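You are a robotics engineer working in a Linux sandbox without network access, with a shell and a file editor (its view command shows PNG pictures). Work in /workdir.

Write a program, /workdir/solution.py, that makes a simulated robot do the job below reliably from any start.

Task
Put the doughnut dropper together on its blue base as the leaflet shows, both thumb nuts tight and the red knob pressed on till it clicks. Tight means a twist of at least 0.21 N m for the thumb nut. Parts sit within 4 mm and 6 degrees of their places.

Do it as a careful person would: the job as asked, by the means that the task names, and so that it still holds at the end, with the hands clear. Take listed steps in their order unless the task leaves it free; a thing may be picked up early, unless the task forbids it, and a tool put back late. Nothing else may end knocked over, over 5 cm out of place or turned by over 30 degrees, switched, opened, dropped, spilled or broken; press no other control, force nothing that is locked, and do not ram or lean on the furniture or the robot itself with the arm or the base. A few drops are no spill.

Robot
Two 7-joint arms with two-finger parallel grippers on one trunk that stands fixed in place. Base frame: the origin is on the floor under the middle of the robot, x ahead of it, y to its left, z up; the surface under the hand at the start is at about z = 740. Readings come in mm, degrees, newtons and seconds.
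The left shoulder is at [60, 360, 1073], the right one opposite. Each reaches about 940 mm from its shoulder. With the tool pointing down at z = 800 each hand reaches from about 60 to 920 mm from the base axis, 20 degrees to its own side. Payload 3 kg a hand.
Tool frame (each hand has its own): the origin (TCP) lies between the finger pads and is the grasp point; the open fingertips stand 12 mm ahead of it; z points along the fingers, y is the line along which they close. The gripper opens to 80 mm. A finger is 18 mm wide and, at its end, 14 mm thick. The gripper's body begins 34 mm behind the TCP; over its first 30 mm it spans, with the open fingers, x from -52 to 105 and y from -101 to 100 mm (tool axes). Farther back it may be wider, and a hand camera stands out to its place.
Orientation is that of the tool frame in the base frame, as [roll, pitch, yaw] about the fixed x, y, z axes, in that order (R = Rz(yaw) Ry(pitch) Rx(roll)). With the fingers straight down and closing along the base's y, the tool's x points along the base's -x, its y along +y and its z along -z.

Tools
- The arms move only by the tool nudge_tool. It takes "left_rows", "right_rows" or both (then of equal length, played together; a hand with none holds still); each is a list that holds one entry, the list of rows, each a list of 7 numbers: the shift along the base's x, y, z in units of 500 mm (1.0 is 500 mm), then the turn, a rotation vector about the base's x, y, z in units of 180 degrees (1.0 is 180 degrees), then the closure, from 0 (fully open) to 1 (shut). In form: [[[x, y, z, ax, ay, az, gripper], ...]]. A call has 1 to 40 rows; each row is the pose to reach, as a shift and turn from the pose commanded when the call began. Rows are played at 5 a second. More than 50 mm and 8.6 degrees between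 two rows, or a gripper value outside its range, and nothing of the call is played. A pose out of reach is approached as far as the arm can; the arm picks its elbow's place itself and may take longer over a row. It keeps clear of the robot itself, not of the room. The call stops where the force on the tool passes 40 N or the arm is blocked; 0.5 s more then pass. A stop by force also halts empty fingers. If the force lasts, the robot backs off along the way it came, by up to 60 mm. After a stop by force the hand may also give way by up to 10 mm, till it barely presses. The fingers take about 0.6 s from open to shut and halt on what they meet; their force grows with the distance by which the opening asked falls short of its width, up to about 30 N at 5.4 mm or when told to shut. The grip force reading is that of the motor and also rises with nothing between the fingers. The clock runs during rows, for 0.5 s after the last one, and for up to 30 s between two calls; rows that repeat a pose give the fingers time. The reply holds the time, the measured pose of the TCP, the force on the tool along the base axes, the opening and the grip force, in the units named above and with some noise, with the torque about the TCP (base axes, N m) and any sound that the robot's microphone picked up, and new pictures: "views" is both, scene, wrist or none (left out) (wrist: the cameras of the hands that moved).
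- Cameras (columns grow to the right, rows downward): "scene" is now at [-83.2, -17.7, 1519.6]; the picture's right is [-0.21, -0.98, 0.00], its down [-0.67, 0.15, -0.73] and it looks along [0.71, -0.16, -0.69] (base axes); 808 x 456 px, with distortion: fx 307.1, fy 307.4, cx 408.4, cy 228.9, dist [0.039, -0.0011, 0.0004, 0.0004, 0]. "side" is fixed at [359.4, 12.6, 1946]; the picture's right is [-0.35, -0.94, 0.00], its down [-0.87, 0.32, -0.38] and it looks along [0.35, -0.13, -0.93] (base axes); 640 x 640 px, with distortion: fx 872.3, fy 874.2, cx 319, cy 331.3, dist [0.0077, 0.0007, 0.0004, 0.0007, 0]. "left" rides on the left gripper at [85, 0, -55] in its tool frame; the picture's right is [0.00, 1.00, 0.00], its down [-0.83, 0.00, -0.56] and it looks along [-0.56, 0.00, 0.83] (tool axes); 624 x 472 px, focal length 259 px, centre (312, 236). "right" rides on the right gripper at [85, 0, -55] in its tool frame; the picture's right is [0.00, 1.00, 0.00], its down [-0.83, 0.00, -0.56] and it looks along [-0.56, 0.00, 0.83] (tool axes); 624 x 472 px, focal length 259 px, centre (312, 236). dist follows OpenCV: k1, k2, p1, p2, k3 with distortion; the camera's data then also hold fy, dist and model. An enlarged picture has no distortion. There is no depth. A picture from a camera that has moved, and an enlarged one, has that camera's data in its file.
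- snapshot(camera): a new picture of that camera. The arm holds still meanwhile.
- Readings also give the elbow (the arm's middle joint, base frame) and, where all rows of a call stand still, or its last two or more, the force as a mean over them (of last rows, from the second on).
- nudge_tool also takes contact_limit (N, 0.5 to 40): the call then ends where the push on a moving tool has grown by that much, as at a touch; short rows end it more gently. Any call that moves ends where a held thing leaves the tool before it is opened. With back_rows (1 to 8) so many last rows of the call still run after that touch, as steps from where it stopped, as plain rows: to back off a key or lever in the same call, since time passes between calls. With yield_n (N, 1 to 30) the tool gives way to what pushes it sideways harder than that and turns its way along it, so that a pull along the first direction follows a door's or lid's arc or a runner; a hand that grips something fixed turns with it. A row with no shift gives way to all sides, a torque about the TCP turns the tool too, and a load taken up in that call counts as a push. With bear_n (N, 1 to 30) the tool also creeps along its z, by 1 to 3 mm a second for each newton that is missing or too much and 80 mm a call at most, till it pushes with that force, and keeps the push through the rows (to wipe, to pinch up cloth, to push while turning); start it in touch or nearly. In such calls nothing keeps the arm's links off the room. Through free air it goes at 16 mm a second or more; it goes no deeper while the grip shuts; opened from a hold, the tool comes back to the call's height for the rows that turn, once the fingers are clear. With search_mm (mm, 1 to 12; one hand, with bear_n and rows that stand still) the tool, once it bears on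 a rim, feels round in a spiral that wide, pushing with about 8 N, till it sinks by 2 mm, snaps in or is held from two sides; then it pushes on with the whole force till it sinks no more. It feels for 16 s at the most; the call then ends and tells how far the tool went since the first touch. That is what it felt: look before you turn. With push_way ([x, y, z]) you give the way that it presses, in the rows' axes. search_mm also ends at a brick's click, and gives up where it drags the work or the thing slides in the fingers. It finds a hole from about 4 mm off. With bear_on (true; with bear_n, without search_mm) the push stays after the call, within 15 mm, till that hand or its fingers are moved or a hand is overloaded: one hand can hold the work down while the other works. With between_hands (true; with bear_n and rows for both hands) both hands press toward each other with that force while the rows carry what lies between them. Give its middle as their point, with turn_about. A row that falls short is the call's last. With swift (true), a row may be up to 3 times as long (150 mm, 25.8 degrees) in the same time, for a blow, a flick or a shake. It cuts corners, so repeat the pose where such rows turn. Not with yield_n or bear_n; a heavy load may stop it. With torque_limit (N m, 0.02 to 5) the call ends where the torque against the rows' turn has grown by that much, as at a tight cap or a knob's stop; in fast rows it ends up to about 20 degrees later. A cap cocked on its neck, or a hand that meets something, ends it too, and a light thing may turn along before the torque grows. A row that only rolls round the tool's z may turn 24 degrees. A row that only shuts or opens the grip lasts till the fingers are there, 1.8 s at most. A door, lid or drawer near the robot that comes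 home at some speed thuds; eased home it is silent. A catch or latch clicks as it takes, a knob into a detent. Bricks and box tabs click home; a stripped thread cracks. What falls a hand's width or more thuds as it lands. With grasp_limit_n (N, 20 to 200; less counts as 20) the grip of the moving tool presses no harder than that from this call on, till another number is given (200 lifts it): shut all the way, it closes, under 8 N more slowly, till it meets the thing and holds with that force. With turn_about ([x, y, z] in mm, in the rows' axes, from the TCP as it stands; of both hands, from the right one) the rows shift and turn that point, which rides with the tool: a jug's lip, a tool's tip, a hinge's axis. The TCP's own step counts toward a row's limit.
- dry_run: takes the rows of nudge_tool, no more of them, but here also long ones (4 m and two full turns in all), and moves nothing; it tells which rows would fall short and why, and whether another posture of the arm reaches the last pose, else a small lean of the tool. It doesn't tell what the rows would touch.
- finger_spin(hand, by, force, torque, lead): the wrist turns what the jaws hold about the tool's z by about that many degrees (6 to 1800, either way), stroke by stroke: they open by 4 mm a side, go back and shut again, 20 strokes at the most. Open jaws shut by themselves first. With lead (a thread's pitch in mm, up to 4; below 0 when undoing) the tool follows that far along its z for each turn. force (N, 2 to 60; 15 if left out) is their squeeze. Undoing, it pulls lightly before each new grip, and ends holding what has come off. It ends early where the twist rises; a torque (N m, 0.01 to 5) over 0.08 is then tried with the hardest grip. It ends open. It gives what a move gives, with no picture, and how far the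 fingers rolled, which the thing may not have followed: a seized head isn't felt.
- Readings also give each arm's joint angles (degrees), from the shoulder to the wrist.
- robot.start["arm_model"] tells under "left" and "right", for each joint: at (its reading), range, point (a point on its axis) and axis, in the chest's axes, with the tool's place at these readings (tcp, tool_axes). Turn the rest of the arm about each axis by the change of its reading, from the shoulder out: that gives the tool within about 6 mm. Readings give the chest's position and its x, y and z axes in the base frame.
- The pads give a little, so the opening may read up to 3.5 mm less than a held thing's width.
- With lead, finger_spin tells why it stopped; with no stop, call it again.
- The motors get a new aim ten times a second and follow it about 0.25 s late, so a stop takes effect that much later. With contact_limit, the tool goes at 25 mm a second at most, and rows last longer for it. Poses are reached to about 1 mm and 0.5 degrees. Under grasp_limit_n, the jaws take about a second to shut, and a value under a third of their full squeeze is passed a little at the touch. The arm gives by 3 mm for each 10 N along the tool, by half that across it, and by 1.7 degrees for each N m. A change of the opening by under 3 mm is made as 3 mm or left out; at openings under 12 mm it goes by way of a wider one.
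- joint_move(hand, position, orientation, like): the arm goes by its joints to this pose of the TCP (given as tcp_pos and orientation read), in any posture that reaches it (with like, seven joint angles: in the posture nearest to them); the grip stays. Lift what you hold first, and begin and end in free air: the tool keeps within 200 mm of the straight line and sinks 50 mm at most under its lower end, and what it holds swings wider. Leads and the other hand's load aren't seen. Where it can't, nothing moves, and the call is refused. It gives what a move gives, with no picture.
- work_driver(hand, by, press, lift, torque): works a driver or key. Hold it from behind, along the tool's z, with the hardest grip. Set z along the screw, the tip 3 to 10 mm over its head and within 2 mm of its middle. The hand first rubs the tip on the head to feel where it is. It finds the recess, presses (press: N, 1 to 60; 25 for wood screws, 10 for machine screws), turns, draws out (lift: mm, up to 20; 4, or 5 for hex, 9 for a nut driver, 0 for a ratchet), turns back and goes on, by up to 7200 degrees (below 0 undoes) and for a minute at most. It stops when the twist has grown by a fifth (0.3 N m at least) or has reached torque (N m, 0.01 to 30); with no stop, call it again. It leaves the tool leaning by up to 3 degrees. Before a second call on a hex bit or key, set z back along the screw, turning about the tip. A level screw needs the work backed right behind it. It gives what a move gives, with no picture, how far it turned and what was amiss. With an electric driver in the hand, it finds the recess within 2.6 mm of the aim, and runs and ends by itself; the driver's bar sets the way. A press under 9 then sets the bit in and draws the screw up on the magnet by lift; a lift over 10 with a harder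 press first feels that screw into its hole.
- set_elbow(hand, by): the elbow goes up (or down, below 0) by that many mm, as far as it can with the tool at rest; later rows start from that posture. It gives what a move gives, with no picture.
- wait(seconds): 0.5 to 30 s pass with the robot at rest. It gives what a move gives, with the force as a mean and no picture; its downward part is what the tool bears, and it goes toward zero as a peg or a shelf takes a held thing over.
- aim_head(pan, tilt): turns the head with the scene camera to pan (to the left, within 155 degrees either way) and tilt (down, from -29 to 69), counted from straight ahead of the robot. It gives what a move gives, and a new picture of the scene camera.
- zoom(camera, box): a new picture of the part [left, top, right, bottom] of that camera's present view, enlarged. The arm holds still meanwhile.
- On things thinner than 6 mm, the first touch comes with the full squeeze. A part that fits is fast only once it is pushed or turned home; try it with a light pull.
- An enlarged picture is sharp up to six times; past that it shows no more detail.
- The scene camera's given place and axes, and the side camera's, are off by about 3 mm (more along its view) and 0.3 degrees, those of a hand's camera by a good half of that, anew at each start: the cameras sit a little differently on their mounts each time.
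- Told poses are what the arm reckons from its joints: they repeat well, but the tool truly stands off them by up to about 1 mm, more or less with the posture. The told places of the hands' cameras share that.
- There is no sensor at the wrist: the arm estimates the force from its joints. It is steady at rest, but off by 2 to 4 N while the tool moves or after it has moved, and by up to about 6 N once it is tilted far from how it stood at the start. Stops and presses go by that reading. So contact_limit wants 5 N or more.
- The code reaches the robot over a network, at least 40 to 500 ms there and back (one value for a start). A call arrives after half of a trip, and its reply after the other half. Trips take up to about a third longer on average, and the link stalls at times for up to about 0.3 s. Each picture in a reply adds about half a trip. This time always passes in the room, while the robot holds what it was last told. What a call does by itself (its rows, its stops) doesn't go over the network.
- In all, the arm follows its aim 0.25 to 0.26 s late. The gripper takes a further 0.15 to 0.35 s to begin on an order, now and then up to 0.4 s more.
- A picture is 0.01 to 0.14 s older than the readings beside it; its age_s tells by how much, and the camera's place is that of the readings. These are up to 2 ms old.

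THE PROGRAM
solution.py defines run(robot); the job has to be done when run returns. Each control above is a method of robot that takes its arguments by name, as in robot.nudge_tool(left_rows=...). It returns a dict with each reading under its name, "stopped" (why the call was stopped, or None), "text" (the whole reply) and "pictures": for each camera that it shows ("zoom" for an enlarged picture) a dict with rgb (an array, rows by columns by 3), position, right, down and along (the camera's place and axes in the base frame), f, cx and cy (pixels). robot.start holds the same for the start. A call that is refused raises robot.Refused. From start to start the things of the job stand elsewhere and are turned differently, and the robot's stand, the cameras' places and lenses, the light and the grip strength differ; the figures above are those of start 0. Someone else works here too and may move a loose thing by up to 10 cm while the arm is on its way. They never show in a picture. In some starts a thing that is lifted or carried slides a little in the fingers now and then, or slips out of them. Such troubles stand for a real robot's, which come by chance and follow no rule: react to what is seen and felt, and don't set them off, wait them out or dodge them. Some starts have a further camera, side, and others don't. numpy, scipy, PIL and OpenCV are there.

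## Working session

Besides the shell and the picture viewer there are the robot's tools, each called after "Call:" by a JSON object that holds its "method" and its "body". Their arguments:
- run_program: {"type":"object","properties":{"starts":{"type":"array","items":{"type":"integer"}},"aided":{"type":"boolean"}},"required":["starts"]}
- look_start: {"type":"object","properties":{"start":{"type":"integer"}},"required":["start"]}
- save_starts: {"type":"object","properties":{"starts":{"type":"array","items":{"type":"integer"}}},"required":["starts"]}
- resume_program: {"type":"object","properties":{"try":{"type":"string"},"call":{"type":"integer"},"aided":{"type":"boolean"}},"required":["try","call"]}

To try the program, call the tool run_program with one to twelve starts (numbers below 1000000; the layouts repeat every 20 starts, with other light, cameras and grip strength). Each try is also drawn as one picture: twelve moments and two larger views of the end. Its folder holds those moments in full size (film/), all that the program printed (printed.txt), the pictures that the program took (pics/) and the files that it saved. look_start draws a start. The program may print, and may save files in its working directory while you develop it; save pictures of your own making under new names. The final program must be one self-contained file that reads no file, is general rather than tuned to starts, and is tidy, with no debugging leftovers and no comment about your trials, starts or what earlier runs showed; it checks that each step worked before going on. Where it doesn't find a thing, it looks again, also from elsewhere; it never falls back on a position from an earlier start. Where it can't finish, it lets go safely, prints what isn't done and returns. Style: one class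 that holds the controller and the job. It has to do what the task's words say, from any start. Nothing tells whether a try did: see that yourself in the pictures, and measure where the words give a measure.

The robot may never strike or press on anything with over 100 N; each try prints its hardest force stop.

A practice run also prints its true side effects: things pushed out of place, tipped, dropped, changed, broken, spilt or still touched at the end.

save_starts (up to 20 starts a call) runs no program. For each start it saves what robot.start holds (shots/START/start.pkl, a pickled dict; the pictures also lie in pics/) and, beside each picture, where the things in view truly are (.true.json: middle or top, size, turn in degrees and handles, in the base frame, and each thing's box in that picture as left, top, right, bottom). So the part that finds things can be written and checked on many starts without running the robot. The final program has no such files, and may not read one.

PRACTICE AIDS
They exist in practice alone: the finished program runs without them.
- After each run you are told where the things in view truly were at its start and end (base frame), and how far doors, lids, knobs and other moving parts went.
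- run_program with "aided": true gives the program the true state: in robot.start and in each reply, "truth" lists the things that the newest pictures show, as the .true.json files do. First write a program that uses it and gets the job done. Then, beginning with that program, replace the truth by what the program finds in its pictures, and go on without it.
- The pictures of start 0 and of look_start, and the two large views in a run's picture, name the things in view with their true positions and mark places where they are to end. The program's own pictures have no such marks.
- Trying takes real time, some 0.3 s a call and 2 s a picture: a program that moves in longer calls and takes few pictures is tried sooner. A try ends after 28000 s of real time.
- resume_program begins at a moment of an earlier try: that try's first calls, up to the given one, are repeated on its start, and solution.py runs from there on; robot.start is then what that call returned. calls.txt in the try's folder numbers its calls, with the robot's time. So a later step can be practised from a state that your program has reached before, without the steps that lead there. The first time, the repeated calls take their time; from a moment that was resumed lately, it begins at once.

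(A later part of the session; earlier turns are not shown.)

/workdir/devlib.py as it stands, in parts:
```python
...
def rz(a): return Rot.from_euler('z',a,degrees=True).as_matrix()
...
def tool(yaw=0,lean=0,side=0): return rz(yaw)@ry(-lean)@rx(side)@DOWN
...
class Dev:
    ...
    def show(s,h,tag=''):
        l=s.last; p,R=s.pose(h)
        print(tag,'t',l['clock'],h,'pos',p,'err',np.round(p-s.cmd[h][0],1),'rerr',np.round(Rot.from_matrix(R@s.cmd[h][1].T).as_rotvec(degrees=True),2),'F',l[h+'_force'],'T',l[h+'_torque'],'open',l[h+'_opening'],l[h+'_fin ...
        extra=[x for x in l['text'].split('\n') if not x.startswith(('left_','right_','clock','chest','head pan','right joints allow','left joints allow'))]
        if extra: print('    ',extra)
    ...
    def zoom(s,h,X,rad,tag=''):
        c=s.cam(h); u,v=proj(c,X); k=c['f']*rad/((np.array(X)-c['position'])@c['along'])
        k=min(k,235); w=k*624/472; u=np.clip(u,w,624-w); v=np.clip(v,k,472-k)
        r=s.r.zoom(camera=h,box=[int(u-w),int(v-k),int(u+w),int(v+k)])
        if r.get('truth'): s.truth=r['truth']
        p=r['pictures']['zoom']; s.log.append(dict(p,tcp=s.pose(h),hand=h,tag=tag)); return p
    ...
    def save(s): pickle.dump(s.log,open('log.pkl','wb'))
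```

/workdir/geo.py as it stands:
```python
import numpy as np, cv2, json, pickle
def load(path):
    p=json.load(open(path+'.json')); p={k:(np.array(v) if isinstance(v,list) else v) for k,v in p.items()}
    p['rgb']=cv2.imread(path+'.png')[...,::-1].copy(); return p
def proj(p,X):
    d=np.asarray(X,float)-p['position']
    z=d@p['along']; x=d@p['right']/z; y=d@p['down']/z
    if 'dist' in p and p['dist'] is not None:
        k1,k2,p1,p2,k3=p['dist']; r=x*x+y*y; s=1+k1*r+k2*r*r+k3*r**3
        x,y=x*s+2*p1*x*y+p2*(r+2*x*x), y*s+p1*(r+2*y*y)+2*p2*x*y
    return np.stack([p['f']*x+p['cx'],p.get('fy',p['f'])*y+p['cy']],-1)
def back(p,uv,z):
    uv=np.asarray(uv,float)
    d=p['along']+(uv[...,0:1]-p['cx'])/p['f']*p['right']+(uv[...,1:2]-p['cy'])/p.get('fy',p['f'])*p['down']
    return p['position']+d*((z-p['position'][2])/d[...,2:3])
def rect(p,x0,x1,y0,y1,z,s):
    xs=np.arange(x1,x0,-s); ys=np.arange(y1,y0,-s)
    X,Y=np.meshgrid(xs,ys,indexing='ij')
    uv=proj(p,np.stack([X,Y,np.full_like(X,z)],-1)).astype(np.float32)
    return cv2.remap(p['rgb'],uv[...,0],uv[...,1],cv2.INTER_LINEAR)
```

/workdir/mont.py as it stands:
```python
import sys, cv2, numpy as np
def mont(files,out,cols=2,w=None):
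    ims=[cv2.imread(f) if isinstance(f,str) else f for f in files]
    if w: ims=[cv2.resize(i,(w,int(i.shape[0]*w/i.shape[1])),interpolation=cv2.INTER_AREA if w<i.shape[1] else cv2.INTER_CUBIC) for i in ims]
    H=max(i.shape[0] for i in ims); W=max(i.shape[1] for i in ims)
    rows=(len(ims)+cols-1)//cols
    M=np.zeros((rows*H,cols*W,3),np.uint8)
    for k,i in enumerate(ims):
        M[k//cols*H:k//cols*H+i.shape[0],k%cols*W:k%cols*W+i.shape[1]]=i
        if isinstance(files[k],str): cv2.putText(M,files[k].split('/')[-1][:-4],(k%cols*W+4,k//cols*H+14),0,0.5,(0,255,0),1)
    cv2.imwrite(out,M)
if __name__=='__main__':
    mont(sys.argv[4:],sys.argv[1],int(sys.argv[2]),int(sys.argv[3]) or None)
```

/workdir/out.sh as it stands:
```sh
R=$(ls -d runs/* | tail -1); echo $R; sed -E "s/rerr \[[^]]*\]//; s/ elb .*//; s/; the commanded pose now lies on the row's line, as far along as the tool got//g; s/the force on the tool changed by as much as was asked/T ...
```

View /workdir/tmp/b.png

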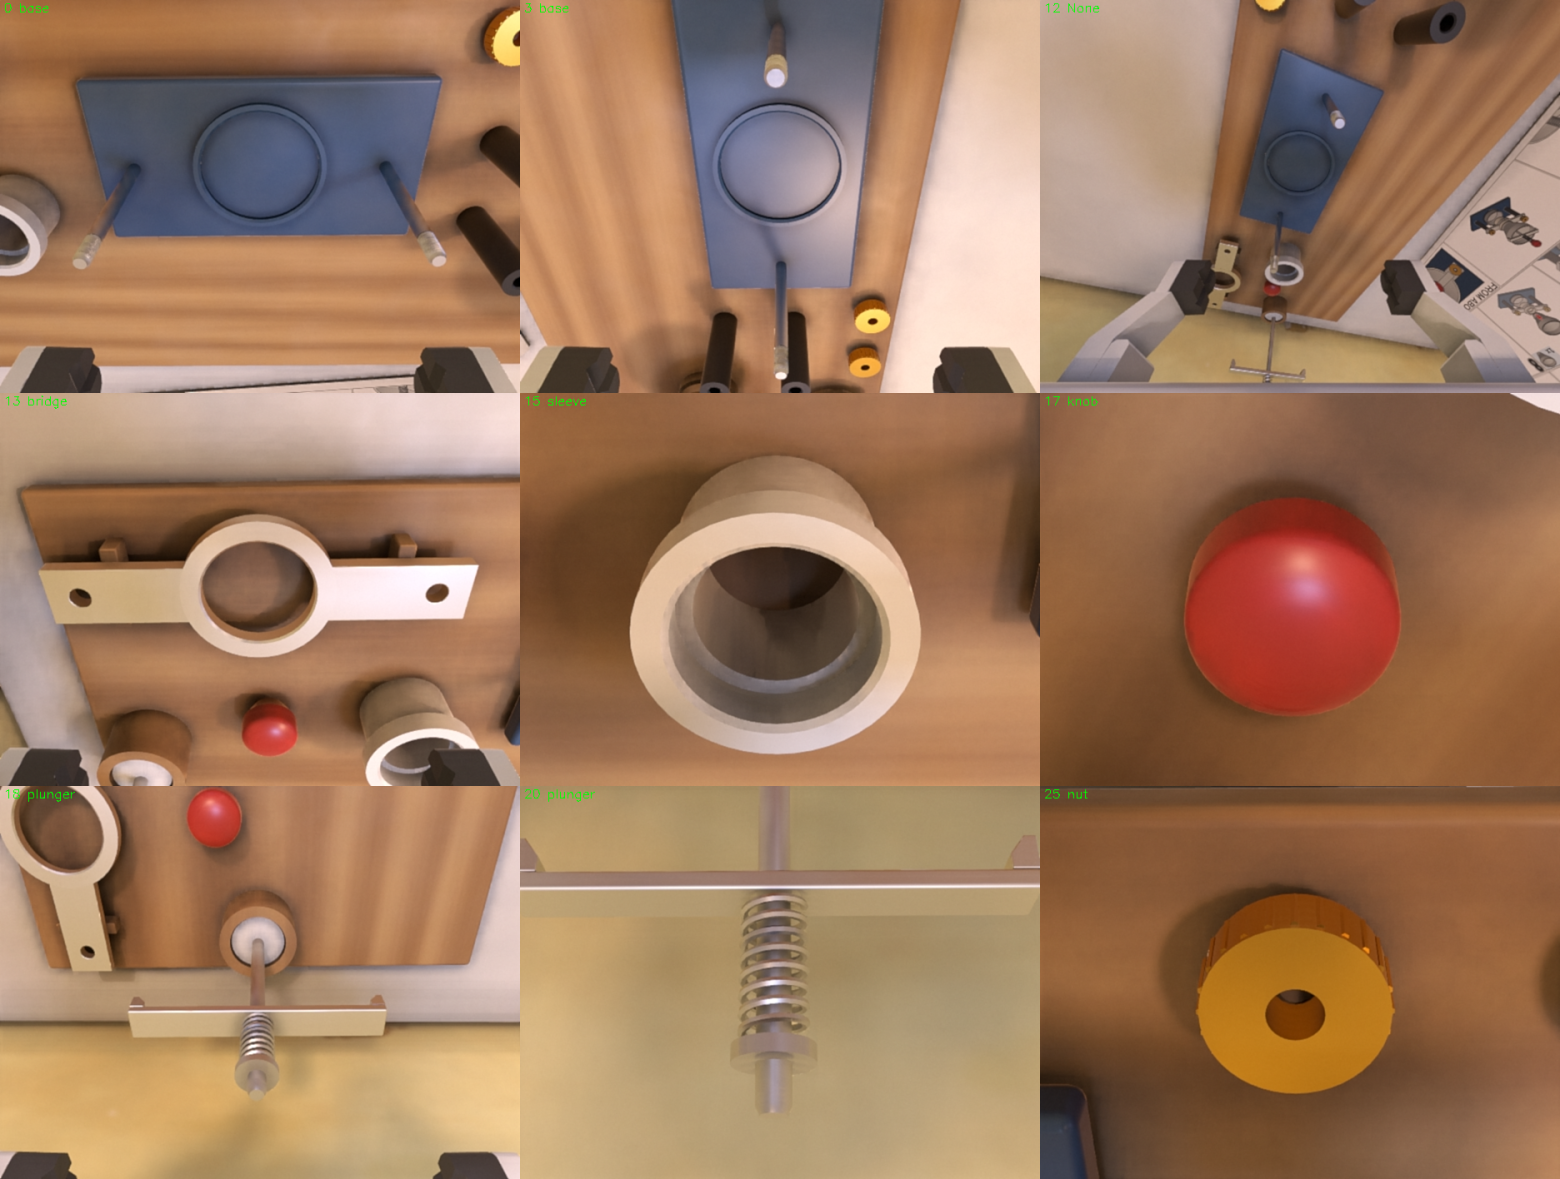

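View /workdir/tmp/c.png

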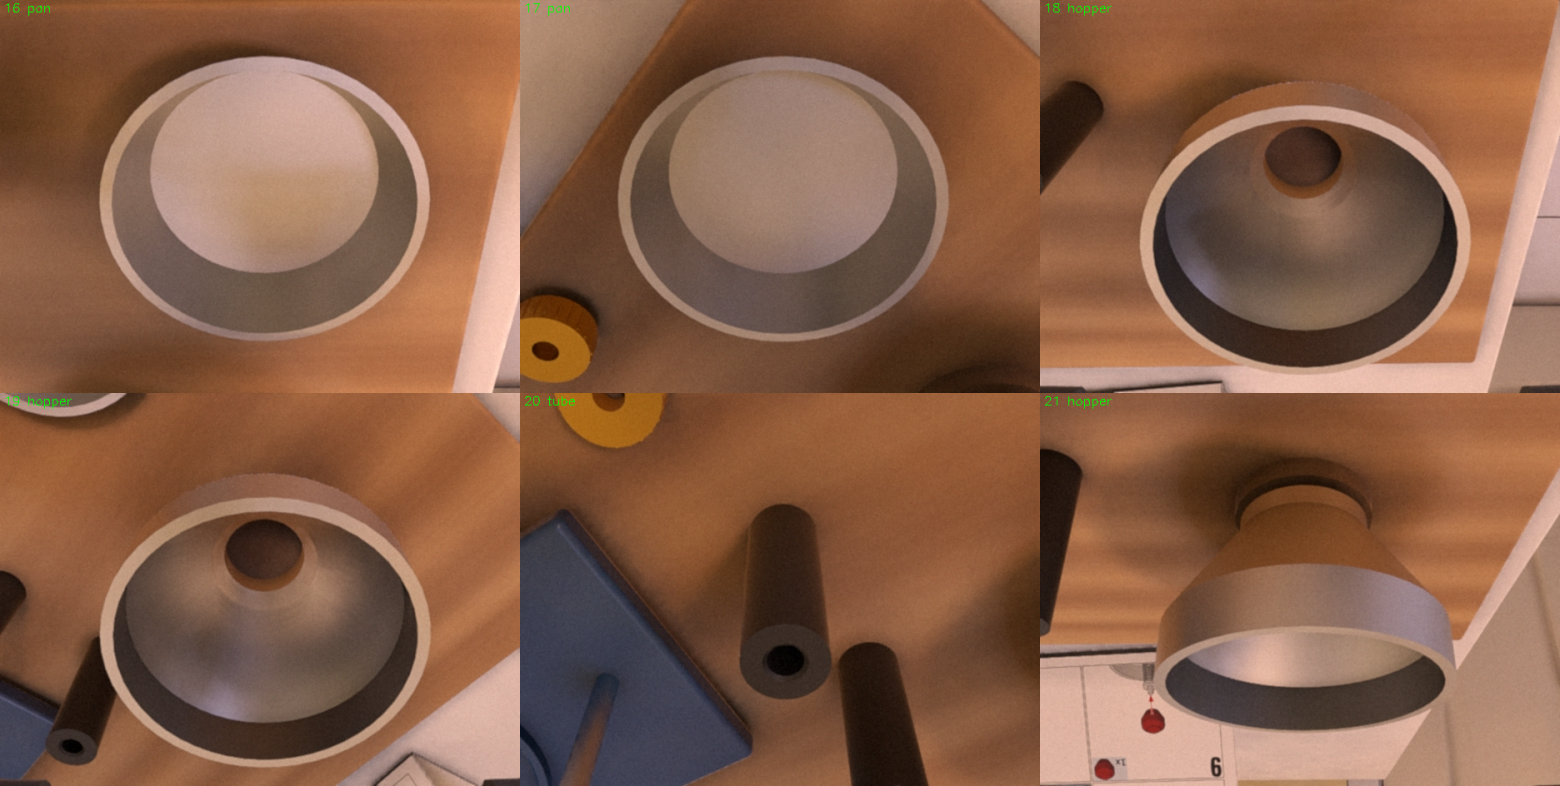

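View /workdir/tmp/a.png

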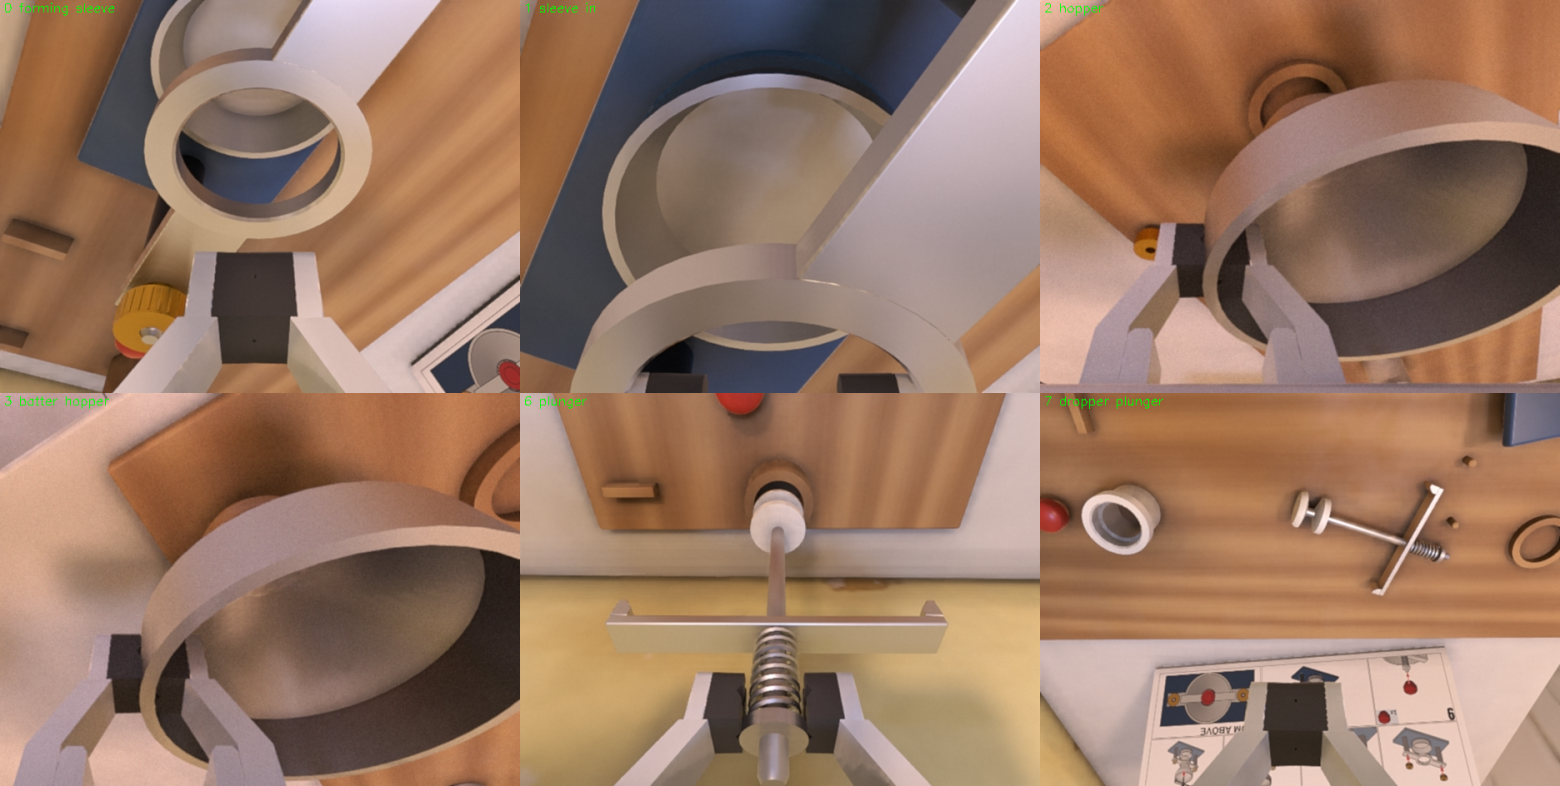

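```bash
cd /workdir && bash out.sh | tail -32; python - <<'E'
import pickle,cv2,numpy as np
from geo import *
from mont import mont
ims=[]
for i in range(20):
    p=load(f'shots/{i}/pics/000_scene')
    im=rect(p,540,1000,-650,350,752,2.5)[...,::-1].copy()
    cv2.putText(im,str(i),(4,14),0,.5,(0,255,0)); ims.append(im)
mont(ims,'tmp/a.png',4)
E
```

```text
set t 374.8 left pos [643.9 190.9 832.4] err [0. 0. 0.]  F [0.8, 2.0, -2.6] T [-0.27, 0.21, -0.13] open 3.7 30.8 stop stopped in row 6 (left hand): TOUCH
     ["stopped in row 6 (left hand): TOUCH"]
   truth [([690.0, 165.0, 796.0], -89.0, 0, [752.0, 839.0])]
   truth [([690.0, 165.0, 795.0], -89.0, 0, [752.0, 839.0])]
batter hopper down t 392.9 right pos [648.1 136.7 858.9] err [0. 0. 0.]  F [-4.7, -4.6, -9.1] T [0.03, -0.05, -0.18] open 21.1 0.1 stop stopped in row 2 (right hand): TOUCH
     ["stopped in row 2 (right hand): TOUCH"]
grip t 395.3 right pos [648.  138.6 862.4] err [-0.1  1.9  3.5]  F [-3.9, -0.1, -2.5] T [-0.15, 0.04, -0.15] open 0.0 23.7 stop None
   truth [([1503.0, 473.0, 39.0], -25.0, 63, [-50.0, 127.0])]
set t 403.5 right pos [ 692.7 -139.8  917.8] err [-1.1 -0.4 -0.7]  F [0.1, -1.5, 0.2] T [0.09, 0.0, -0.31] open 0.0 23.4 stop None
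   truth [([1503.0, 473.0, 39.0], -25.0, 63, [-50.0, 127.0])]
   truth [([1503.0, 473.0, 39.0], -25.0, 63, [-50.0, 127.0])]
dropper plunger down t 413.0 right pos [ 808.9 -453.9  908.9] err [-1.1  0.1 -1.1]  F [-0.6, -2.1, 0.1] T [0.02, -0.11, 0.06] open 40.0 0.0 stop None
grip t 415.0 right pos [ 808.9 -453.9  909. ] err [-1.1  0.1 -1. ]  F [-0.5, -2.2, 0.1] T [0.06, -0.13, 0.06] open 18.5 29.9 stop None
   truth [([809.0, -454.0, 884.0], 1.0, 0, [797.0, 972.0])]
set t 428.4 right pos [ 746.1 -130.1  961.9] err [ 0.1  0.1 -0.1]  F [-1.2, -1.1, 1.3] T [0.05, -0.09, -0.12] open 0.0 23.3 stop None
   truth [([805.0, -52.0, 766.0], 160.0, 93, [740.0, 792.0])]
   truth [([805.0, -52.0, 766.0], 160.0, 93, [740.0, 792.0])]
plunger knob down t 439.8 right pos [ 783.8 -379.1  771.4] err [-0.2 -0.1  0.4]  F [0.4, -1.3, 0.7] T [-0.06, 0.13, -0.12] open 50.0 0.1 stop None
grip t 442.2 right pos [ 783.9 -378.9  771. ] err [-0.1  0.1  0. ]  F [-0.8, -1.6, 0.1] T [-0.13, -0.04, -0.2] open 30.9 29.6 stop None
   truth [([784.0, -379.0, 1036.0], -179.0, 1, [1022.0, 1050.0])]
knob touch t 452.8 right pos [ 745.7 -129.9  986. ] err [-0.3  0.3  0. ]  F [-0.5, -2.1, 0.2] T [-0.09, 0.06, 0.06] open 30.9 29.5 stop None
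   truth [([746.0, -130.0, 981.0], -109.0, 1, [967.0, 996.0])]
knob push t 454.1 right pos [ 746.  -130.   981.4] err [0.  0.2 0.4]  F [-1.0, -1.3, -0.1] T [-0.09, -0.21, -0.03] open 30.9 29.8 stop None
   truth [([746.0, -130.0, 977.0], -109.0, 1, [962.0, 991.0])]
   truth [([805.0, -52.0, 766.0], 160.0, 93, [740.0, 792.0])]
knob push t 455.1 right pos [ 745.9 -130.   981.6] err [-0.1  0.2  0.6]  F [-0.9, -1.3, -0.1] T [-0.09, -0.21, -0.01] open 30.9 30.3 stop None
   truth [([746.0, -130.0, 977.0], -109.0, 1, [962.0, 991.0])]
   truth [([805.0, -52.0, 766.0], 160.0, 93, [740.0, 792.0])]
knob push t 456.1 right pos [ 745.9 -130.   981.5] err [-0.1  0.2  0.5]  F [-0.9, -1.3, 0.0] T [-0.1, -0.22, -0.01] open 30.9 30.4 stop None
   truth [([746.0, -130.0, 977.0], -109.0, 1, [962.0, 991.0])]
   truth [([805.0, -52.0, 766.0], 160.0, 93, [740.0, 792.0])]
   truth [([652.0, -183.0, 768.0], 54.0, 90, [748.0, 788.0])]
```

View /workdir/tmp/a.png

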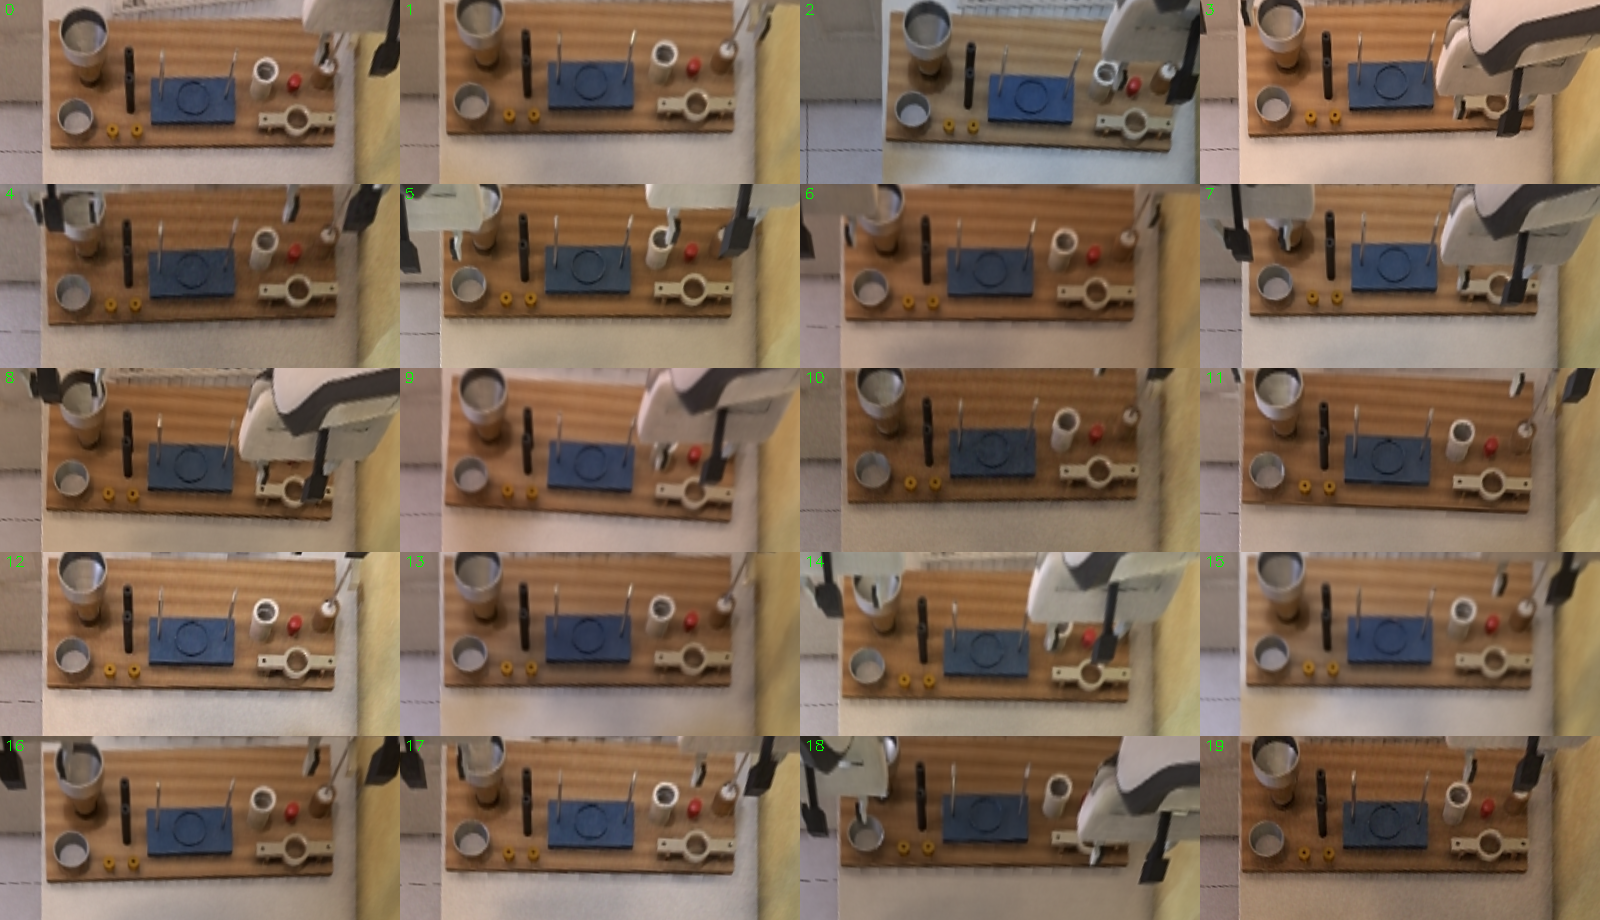

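```bash
cd /workdir && cat > solution.py <<'E'
import sys,os; sys.path.insert(0,'/workdir')
from devlib import *
import contextlib
class D(Dev):
    def move(s,h,*a,**k):
        r=Dev.move(s,h,*a,**k)
        if (r['stopped'] and 'contact_limit' not in k) or 'out of reach' in r['text']:
            s.show(h,'UNEXPECTED'); raise RuntimeError
        return r
def run(robot):
  with open('out.txt','w') as f, contextlib.redirect_stdout(f):
    robot.start=robot.wait(seconds=.5)
    d=D(robot)
    try: job(robot,d)
    except RuntimeError: pass
    d.save()
def job(robot,d):
    h='right'; Z=752; yb=0.2; b=np.array([746,-130.2,Z])
    def tr(n):
        robot_=robot.snapshot(camera='scene'); print('   truth',[(t['centre'],t['yaw'],t['tilt'],t['foot_top_z']) for t in robot_['truth'] if t['name']==n])
    up=np.array([0,0,1.])
    def pick(h,g,R,w,n,high=130,lift=100):
        d.move(h,g+up*high,R,grip=1-w/80); d.move(h,g+up*25); d.move(h,g,step=10,contact_limit=8); d.show(h,n+' down')
        d.move(h,grip=1.,hold=4); d.show(h,'grip'); d.move(h,g+up*lift,step=20); tr(n)
    def place(h,g,R,w,n,high,near,look,rad,lim=6):
        d.move(h,g+up*high,R,step=25); d.show(h,'over'); d.move(h,g+up*near,step=15,hold=1); d.zoom(h,look,rad,n)
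        d.move(h,g-up*8,step=3,contact_limit=lim); d.show(h,'set'); tr(n)
        d.move(h,grip=1-w/80,hold=3); d.move(h,g+up*80,step=20); tr(n)
    d.show(h,'start')
    d.move(h,d.cmd[h][0]+up*130,grip=0.)
    d.move(h,[740,-260,1000],tool(0)); d.move(h,[783,-299,1000],tool(90))
    pick(h,np.array([783,-299,Z+45]),tool(90),76,'forming sleeve',high=200,lift=200)
    place(h,b+up*(61+45),tool(40),68,'forming sleeve',130,42,b+up*110,55)
    d.zoom(h,b+up*100,55,'sleeve in')
    d.move(h,[700,-200,1000],tool(0)); d.move(h,[550,-330,1000],tool(0))
    h='left'; d.move(h,[600,300,1000],tool(0))
    c=np.array([818,125.7,Z]); az=-30; e=rz(az)[:,0]
    pick(h,c-53*e+up*81,tool(az-90),25,'batter hopper',high=150,lift=140); d.zoom(h,c+up*190,80,'hopper')
    az=-35; e=rz(az)[:,0]
    place(h,b-53*e+up*(81+93.5),tool(az-90),25,'batter hopper',45,20,b+up*140,80)
    d.zoom(h,b+up*150,80,'hopper in')
    d.move(h,[500,400,1050],tool(-60))
    h='right'
    d.move(h,[700,-330,1040],tool(-90))
    c=np.array([810,-454,Z])
    pick(h,c+up*161,tool(-89.4),40,'dropper plunger',high=90,lift=45); d.zoom(h,c+up*140,90,'plunger')
    d.move(h,[780,-330,Z+161+195],step=25); d.show(h,'carry'); tr('dropper plunger')
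    place(h,b+up*(161+60),tool(0),40,'dropper plunger',135,50,b+up*200,90)
    d.move(h,b+up*290+[-20,0,0]); d.zoom(h,b+up*190,75,'plunger in')
    d.move(h,[700,-330,1040],tool(-70))
    pick(h,np.array([784,-379,Z+19]),tool(-70),50,'plunger knob',high=200,lift=270)
    g=b+up*(60+175+19)
    d.move(h,g+up*20,tool(0),step=25); d.move(h,g+up*5,hold=1); d.zoom(h,g-up*15,40,'knob')
    d.move(h,g-up*20,step=2,contact_limit=6); d.show(h,'knob touch'); tr('plunger knob')
    for lim in (12,20,30):
        d.move(h,g-up*35,step=2,contact_limit=lim); d.show(h,'knob push'); tr('plunger knob'); tr('dropper plunger')
        if 'click' in d.last['text']: break
    d.move(h,grip=.3,hold=3); d.zoom(h,g-up*15,40,'knob'); d.move(h,g+up*50); tr('plunger knob')
E
```

```text
(no output)
```

Call:
{"method": "resume_program", "body": {"try": "runs/008_start0", "call": 82, "aided": true}}

```text
start 0: the program ran to its end; ended at 425 s after 65 calls; force stops 0; side effects: none; picture: runs/012_start0/film.png
truly, at the start (base frame, mm): dropper base middle [746.0, -130.0, 807.0], turned -89.0 degrees; drip pan middle [693.0, 160.0, 764.0], turned -89.0 degrees; bridge plate middle [691.0, -385.0, 770.0], turned -89.0 degrees; forming sleeve middle [783.0, -299.0, 774.0], turned -89.0 degrees; batter hopper middle [818.0, 126.0, 795.0], turned -89.0 degrees; dropper plunger middle [810.0, -454.0, 839.0], turned 1.0 degrees; spacer tube middle [734.0, 25.0, 787.0], turned -89.0 degrees; spacer tube middle [794.0, 26.0, 787.0], turned -89.0 degrees; plunger knob middle [784.0, -379.0, 766.0], turned -179.0 degrees; thumb nut middle [669.0, 69.0, 760.0], turned -179.0 degrees; thumb nut middle [670.0, 9.0, 760.0], turned -179.0 degrees
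truly, at the end (base frame, mm): dropper base middle [746.0, -130.0, 807.0], turned -90.0 degrees; drip pan middle [745.0, -130.0, 779.0], turned -138.0 degrees; bridge plate middle [746.0, -130.0, 841.0], turned -90.0 degrees; forming sleeve middle [746.0, -130.0, 834.0], turned -139.0 degrees; batter hopper middle [746.0, -129.0, 887.0], turned -94.0 degrees; dropper plunger middle [746.0, -130.0, 898.0], turned 90.0 degrees; spacer tube middle [747.0, -211.0, 802.0], turned -134.0 degrees; spacer tube middle [746.0, -51.0, 802.0], turned -120.0 degrees; plunger knob middle [785.0, -379.0, 766.0], turned -171.0 degrees; thumb nut middle [669.0, 70.0, 760.0], turned -179.0 degrees; thumb nut middle [747.0, -210.0, 853.0], turned 163.0 degrees; doughnut dropper board middle [806.0, -129.0, 762.0], turned -89.0 degrees; leaflet middle [1105.0, -126.0, 873.0], turned -84.0 degrees
```

```bash
cd /workdir && bash out.sh
```

```text
runs/012_start0
start t 324.8 right pos [ 746.3 -210.5  861.7] err [0. 0. 0.]  F [-1.2, -0.7, -0.5] T [-0.08, -0.02, -0.03] open 41.6 0.2 stop None
forming sleeve down t 337.2 right pos [ 783.  -298.7  796.5] err [ 0.   0.3 -0.5]  F [-1.2, -0.7, 0.6] T [-0.19, -0.35, -0.03] open 75.6 0.1 stop None
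grip t 339.2 right pos [ 783.  -298.8  796.4] err [ 0.   0.2 -0.6]  F [-1.1, -0.6, 0.4] T [-0.2, -0.34, -0.02] open 58.2 29.7 stop None
   truth [([783.0, -300.0, 973.0], -89.0, 0, [951.0, 995.0])]
over t 343.9 right pos [ 745.9 -130.6  987.4] err [-0.1 -0.4 -0.6]  F [-0.7, -1.5, -1.0] T [-0.14, 0.04, -0.02] open 58.2 29.8 stop None
set t 350.0 right pos [ 745.9 -130.4  856.6] err [0. 0. 0.]  F [-0.1, -1.9, 1.1] T [0.02, 0.0, 0.08] open 58.2 30.3 stop stopped in row 17 (right hand): TOUCH
     ["stopped in row 17 (right hand): TOUCH"]
   truth [([746.0, -130.0, 834.0], -139.0, 0, [812.0, 856.0])]
   truth [([746.0, -130.0, 834.0], -139.0, 0, [812.0, 855.0])]
batter hopper down t 365.9 left pos [771.6 152.  832.8] err [-0.5 -0.2 -0.2]  F [1.7, 1.5, 0.4] T [-0.21, 0.22, 0.03] open 25.0 0.0 stop None
grip t 367.8 left pos [771.5 151.9 833. ] err [-0.6 -0.3  0. ]  F [1.6, 1.0, 0.8] T [-0.23, 0.23, -0.02] open 3.7 30.0 stop None
   truth [([818.0, 127.0, 935.0], -89.0, 0, [891.0, 979.0])]
over t 372.8 left pos [702.4 -99.6 972.1] err [-0.2  0.2  0.6]  F [1.1, 2.5, -2.0] T [-0.29, 0.23, -0.14] open 3.6 29.9 stop None
set t 376.8 left pos [702.4 -99.6 924.6] err [0. 0. 0.]  F [1.6, 1.6, 0.4] T [-0.32, 0.11, -0.09] open 3.7 30.4 stop stopped in row 10 (left hand): TOUCH
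     ["stopped in row 10 (left hand): TOUCH"]
   truth [([746.0, -129.0, 887.0], -94.0, 0, [843.0, 931.0])]
   truth [([746.0, -129.0, 887.0], -94.0, 0, [843.0, 930.0])]
dropper plunger down t 393.5 right pos [ 810.  -453.8  913.2] err [0.  0.2 0.2]  F [-1.4, -1.3, 0.2] T [-0.17, -0.26, -0.04] open 40.1 0.2 stop None
grip t 395.5 right pos [ 810.  -453.9  913.1] err [0.  0.1 0.1]  F [-1.1, -1.1, 0.5] T [-0.27, -0.24, -0.04] open 18.1 29.8 stop None
   truth [([810.0, -454.0, 884.0], 1.0, 0, [796.0, 972.0])]
carry t 399.1 right pos [ 779.5 -330.4 1107.9] err [-0.5 -0.4 -0.1]  F [0.0, -1.5, -1.6] T [0.15, -0.02, -0.07] open 18.1 30.4 stop None
   truth [([779.0, -331.0, 1034.0], 1.0, 0, [947.0, 1122.0])]
over t 402.2 right pos [ 745.8 -130.4 1108.4] err [-0.2 -0.2  0.4]  F [-0.2, -1.8, -1.6] T [0.03, -0.07, -0.18] open 18.1 29.9 stop None
set t 409.0 right pos [ 746.4 -130.4  971.8] err [0. 0. 0.]  F [-1.6, -0.9, -0.1] T [-0.16, -0.14, -0.02] open 18.1 30.0 stop stopped in row 20 (right hand): TOUCH
     ["stopped in row 20 (right hand): TOUCH"]
   truth [([746.0, -130.0, 898.0], 90.0, 0, [810.0, 986.0])]
   truth [([746.0, -130.0, 898.0], 90.0, 0, [810.0, 985.0])]
plunger knob down t 420.3 right pos [ 783.2 -378.9  771.3] err [-0.8  0.1  0.3]  F [-1.6, -2.3, 0.3] T [-0.04, -0.03, 0.03] open 50.2 0.0 stop None
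grip t 422.3 right pos [ 783.2 -379.   771.1] err [-0.8  0.   0.1]  F [-1.7, -2.3, 0.2] T [-0.05, -0.06, 0.03] open 30.9 30.4 stop None
UNEXPECTED t 425.0 right pos [ 783.6 -378.9  994.9] err [0. 0. 0.]  F [-0.6, -2.4, 0.5] T [0.17, 0.04, -0.31] open 0.0 22.7 stop stopped in row 12 (right hand): the held thing left the tool; the commanded pose is now the measured one
     ['heard: thud', 'stopped in row 12 (right hand): the held thing left the tool; the commanded pose is now the measured one']
```

```bash
cd /workdir
python - <<'E'
import pickle,json,numpy as np
s=pickle.load(open('shots/0/start.pkl','rb'))
print([k for k in s])
for h in ('right','left'):
    m=s['arm_model'][h]
    print(h,{k:v for k,v in m.items() if k!='joints'} if isinstance(m,dict) else '')
    for j in (m['joints'] if isinstance(m,dict) else m): print(j)
print(s['text'][-900:])
for i in range(20):
    s=pickle.load(open(f'shots/{i}/start.pkl','rb')); t=json.load(open(f'shots/{i}/pics/000_scene.true.json'))['things']
    print(i,[x['foot_top_z'][0] for x in t if x['name']=='dropper base'],s['chest position'],s['left_tcp_pos'],s['left_orientation'][2],s['right_tcp_pos'],s['right_orientation'][2],s['head pan, tilt'],s['pictures']['scene']['rgb'].shape[:2],round(s['pictures']['scene']['f']),s['pictures']['right']['rgb'].shape[:2],round(s['pictures']['right']['f'],1))
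E
```

```text
['stopped', 'text', 'clock', 'left_tcp_pos', 'left_orientation', 'left_force', 'left_torque', 'left_opening', 'left_finger_force', 'left_joint angles', 'left_elbow', 'right_tcp_pos', 'right_orientation', 'right_force', 'right_torque', 'right_opening', 'right_finger_force', 'right_joint angles', 'right_elbow', 'chest position', 'chest axes', 'head pan, tilt', 'pictures', 'arm_model']
right {'at': [1.55, -13.97, 1.17, 138.26, 0.34, 55.74, 2.49], 'range': [[-164.0, 164.0], [-99.0, 99.0], [-164.0, 164.0], [6.0, 174.0], [-164.0, 164.0], [-33.0, 179.0], [-209.0, 119.0]], 'point': [[60.0, -360.0, 0.0], [60.0, -360.0, 0.0], [-16.3, -362.1, 306.7], [63.7, -358.2, 326.6], [427.1, -341.9, 178.4], [427.1, -341.9, 178.4], [514.9, -338.1, 71.3]], 'axis': [[0.0, 0.0, 1.0], [-0.0271, 0.9996, 0.0], [-0.2413, -0.0065, 0.9704], [-0.0469, 0.9989, -0.0049], [0.8254, 0.036, -0.5634], [-0.0436, 0.9991, -0.0001], [-0.0005, -0.0001, -1.0]], 'slides': [False, False, False, False, False, False, False], 'tcp': [514.9, -338.1, -28.7], 'tool_axes': [[-1.0, -0.0002, 0.0005], [-0.0002, 1.0, -0.0001], [-0.0005, -0.0001, -1.0]]}Traceback (most recent call last):
  File "<stdin>", line 7, in <module>
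KeyError: 'joints'
```

View /workdir/runs/012_start0/film.png

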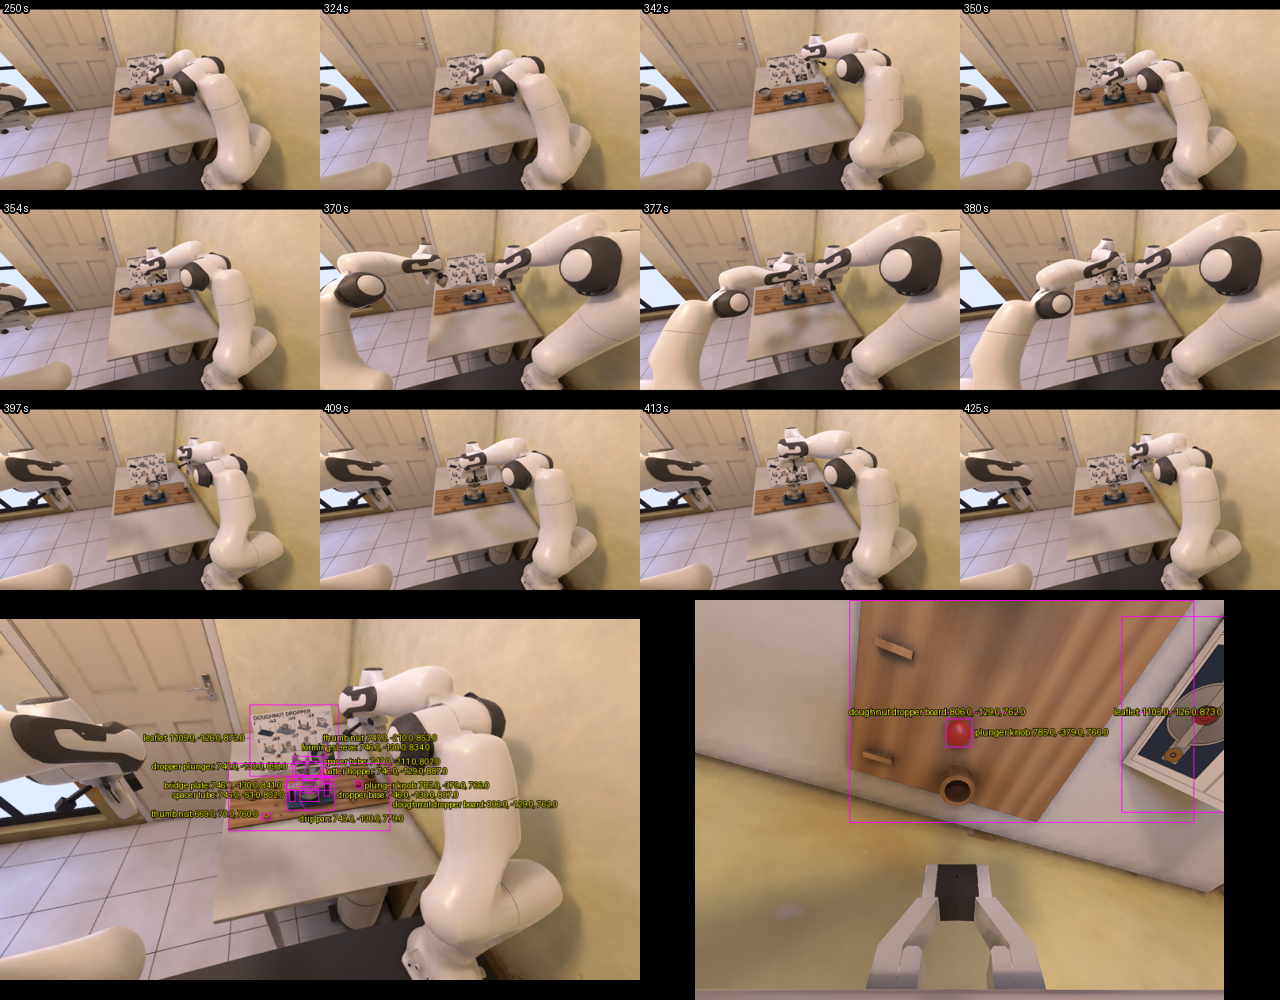

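```bash
cd /workdir && python - <<'E'
import pickle,json,numpy as np
s=pickle.load(open('shots/0/start.pkl','rb'))
print(s['arm_model']['left']['range'],s['arm_model']['left']['at'])
print(s['text'][-700:])
for i in range(20):
    s=pickle.load(open(f'shots/{i}/start.pkl','rb')); t=json.load(open(f'shots/{i}/pics/000_scene.true.json'))['things']
    print(i,[x['foot_top_z'][0] for x in t if x['name']=='dropper base'],s['chest position'],s['left_tcp_pos'],s['left_orientation'][2],s['right_tcp_pos'],s['right_orientation'][2],s['head pan, tilt'],s['pictures']['scene']['rgb'].shape[:2],round(s['pictures']['scene']['f']),s['pictures']['right']['rgb'].shape[:2],round(s['pictures']['right']['f'],1))
print({k:v for k,v in s['pictures']['scene'].items() if k!='rgb'})
E
cat > solution.py <<'E'
import sys,os; sys.path.insert(0,'/workdir')
from devlib import *
import contextlib
def run(robot):
  with open('out.txt','w') as f, contextlib.redirect_stdout(f):
    robot.start=robot.wait(seconds=.5)
    d=Dev(robot)
    job(robot,d)
    d.save()
def job(robot,d):
    h='right'; Z=752; yb=0.2; b=np.array([746,-130.2,Z])
    def tr(n):
        robot_=robot.snapshot(camera='scene'); print('   truth',[(t['centre'],t['yaw'],t['tilt'],t['foot_top_z']) for t in robot_['truth'] if t['name']==n])
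    up=np.array([0,0,1.])
    def pick(h,g,R,w,n,high=130,lift=100):
        d.move(h,g+up*high,R,grip=1-w/80); d.move(h,g+up*25); d.move(h,g,step=10,contact_limit=8); d.show(h,n+' down')
        d.move(h,grip=1.,hold=4); d.show(h,'grip'); d.zoom(h,g,35,'held'); d.move(h,g+up*lift,step=20); tr(n)
    pick(h,np.array([784.5,-379,Z+19]),tool(-70),50,'plunger knob',high=200,lift=270)
    g=b+up*(58+175+19)
    d.move(h,g+up*20,tool(0),step=25); d.move(h,g+up*5,hold=1); d.zoom(h,g-up*15,40,'knob')
    d.move(h,g-up*20,step=2,contact_limit=6); d.show(h,'knob touch'); tr('plunger knob')
    for lim in (10,15,20,25,30):
        d.move(h,g-up*35,step=2,contact_limit=lim); d.show(h,'knob push'); tr('plunger knob'); tr('dropper plunger')
        if 'click' in d.last['text']: break
    d.zoom(h,g-up*15,40,'knob')
    d.move(h,grip=.3,hold=3); d.zoom(h,g-up*15,40,'knob'); d.move(h,g+up*30); tr('plunger knob');tr('dropper plunger')
    d.move(h,g+[-60,0,10],tool(0,35));d.zoom(h,g-up*45,70,'knob')
    d.move(h,g+[-120,0,30],tool(0,10));d.zoom(h,g-up*120,150,'all')
    d.move(h,[450,-360,1050],tool(0))
    r=robot.zoom(camera='scene',box=[330,150,450,250]); d.log.append(dict(r['pictures']['zoom'],tag='scene'))
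    print(r['pictures']['zoom']['rgb'].shape)
    r=robot.dry_run(right_rows=[[[1.2,0,0,0,0,0,0]]]); print(r)
    r=robot.dry_run(right_rows=[[[.2,0,0,0,0,.5,0]]]); print(r)
E
```

```text
[[-164.0, 164.0], [-99.0, 99.0], [-164.0, 164.0], [6.0, 174.0], [-164.0, 164.0], [-33.0, 179.0], [-209.0, 119.0]] [-34.45, -16.61, 0.87, 147.96, 0.4, 48.61, -33.85]
clock: 0.0
left_tcp_pos: [409.9, 592.0, 1000.7]
left_orientation: [180.0, 0.1, 180.0]
left_force: [0.0, 0.0, 0.0]
left_torque: [0.0, 0.0, 0.0]
left_opening: 80.0
left_finger_force: 0.1
left_joint angles: [-34.4, -16.6, 0.9, 148.0, 0.4, 48.6, -33.9]
left_elbow: [51.0, 352.9, 1398.9]
right_tcp_pos: [514.8, -338.0, 1044.2]
right_orientation: [180.0, 0.0, 180.0]
right_force: [0.0, 0.0, 0.0]
right_torque: [0.0, 0.0, 0.0]
right_opening: 80.0
right_finger_force: 0.0
right_joint angles: [1.6, -14.0, 1.2, 138.3, 0.3, 55.7, 2.5]
right_elbow: [64.0, -357.9, 1399.9]
chest position: [0.0, -0.0, 1073.0]
chest axes: [[1.0, 0.0, 0.0], [0.0, 1.0, 0.0], [0.0, 0.0, 1.0]]
head pan, tilt: [-12.4, 43.2]
0 [752.0] [0.0, -0.0, 1073.0] [409.9, 592.0, 1000.7] 180.0 [514.8, -338.0, 1044.2] 180.0 [-12.4, 43.2] (456, 808) 307 (472, 624) 259.1
1 [752.0] [-0.2, 0.1, 1073.0] [603.4, 206.9, 1064.3] -180.0 [521.3, -393.5, 1055.0] -179.9 [-11.8, 44.5] (456, 808) 310 (472, 624) 259.1
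2 [752.0] [0.1, -0.0, 1073.0] [679.9, 108.2, 1102.4] -180.0 [490.1, -341.1, 1028.6] -179.9 [-10.9, 41.0] (456, 808) 323 (472, 624) 259.1
3 [752.0] [-0.1, 0.2, 1073.0] [504.8, 166.6, 1094.7] 180.0 [456.8, -257.2, 1007.8] 180.0 [-8.7, 41.4] (456, 808) 356 (472, 624) 259.1
4 [752.0] [-0.1, -0.2, 1073.1] [587.4, 121.3, 1012.2] -179.9 [480.5, -258.0, 1097.4] 180.0 [-2.9, 41.4] (456, 808) 296 (472, 624) 259.1
5 [752.0] [0.1, -0.0, 1073.0] [516.6, 176.1, 1024.7] 179.9 [469.0, -244.1, 1084.5] -180.0 [-8.0, 40.8] (456, 808) 366 (472, 624) 259.1
6 [752.0] [0.1, 0.0, 1073.0] [529.1, 191.2, 1023.1] 180.0 [535.9, -374.2, 1045.9] -180.0 [-3.4, 40.7] (456, 808) 304 (472, 624) 259.1
7 [752.0] [0.2, -0.1, 1073.2] [532.1, 137.8, 1020.2] -179.9 [488.0, -256.5, 999.5] -180.0 [-7.3, 41.4] (456, 808) 338 (472, 624) 259.1
8 [752.0] [0.1, -0.1, 1073.1] [543.8, 106.7, 1063.2] 180.0 [460.6, -257.0, 1014.0] -180.0 [-12.0, 43.6] (456, 808) 282 (472, 624) 259.1
9 [752.0] [-0.1, 0.1, 1072.9] [682.9, 125.4, 1041.7] -179.9 [478.3, -253.6, 1010.7] 180.0 [-10.7, 41.2] (456, 808) 290 (472, 624) 259.1
10 [752.0] [-0.1, -0.1, 1072.8] [583.5, 141.7, 1078.1] -179.9 [585.4, -302.3, 1048.4] -179.9 [-16.9, 35.7] (456, 808) 294 (472, 624) 259.1
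11 [752.0] [0.1, 0.1, 1073.0] [538.7, 191.3, 1074.3] -180.0 [602.7, -344.0, 1010.6] -180.0 [-3.0, 43.2] (456, 808) 319 (472, 624) 259.1
12 [752.0] [0.2, -0.1, 1073.2] [543.3, 112.3, 1101.7] 180.0 [582.4, -285.1, 1060.7] 180.0 [-3.1, 42.3] (456, 808) 317 (472, 624) 259.1
13 [752.0] [-0.0, 0.2, 1073.1] [678.2, 152.3, 1018.3] -179.9 [605.9, -318.8, 1049.5] 180.0 [-11.4, 43.9] (456, 808) 278 (472, 624) 259.1
14 [752.0] [0.2, 0.1, 1073.0] [542.1, 135.4, 1034.0] -180.0 [491.0, -244.3, 1017.3] -180.0 [-9.4, 42.2] (456, 808) 310 (472, 624) 259.1
15 [752.0] [-0.1, 0.3, 1073.0] [678.5, 158.5, 1002.1] -179.9 [532.6, -305.9, 1047.1] -179.9 [-12.6, 43.1] (456, 808) 289 (472, 624) 259.1
16 [752.0] [0.0, 0.0, 1073.0] [504.7, 156.0, 1074.1] 180.0 [477.6, -286.6, 1100.1] 180.0 [-5.7, 41.5] (456, 808) 342 (472, 624) 259.1
17 [752.0] [-0.1, 0.0, 1072.8] [539.2, 165.3, 1045.5] 180.0 [541.2, -296.9, 1036.9] -179.8 [-3.7, 41.7] (456, 808) 290 (472, 624) 259.1
18 [752.0] [-0.0, -0.2, 1073.1] [511.3, 173.7, 1003.0] -179.9 [436.8, -318.4, 1006.2] -180.0 [-5.2, 41.1] (456, 808) 267 (472, 624) 259.1
19 [752.0] [0.0, -0.2, 1072.9] [604.2, 102.7, 1076.5] -180.0 [530.6, -258.2, 1050.7] 180.0 [-12.0, 43.7] (456, 808) 324 (472, 624) 259.1
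{'position': array([ -83.5,  -17.1, 1518.8]), 'right': array([-0.2081, -0.9781,  0.    ]), 'down': array([-0.6763,  0.1439, -0.7224]), 'along': array([ 0.7066, -0.1503, -0.6914]), 'f': 324.5, 'cx': 408.4, 'cy': 228.9, 'fy': 324.8, 'dist': array([ 0.039 , -0.0011,  0.0004,  0.0004,  0.    ]), 'model': 'radial', 'age_s': 0.049}
```

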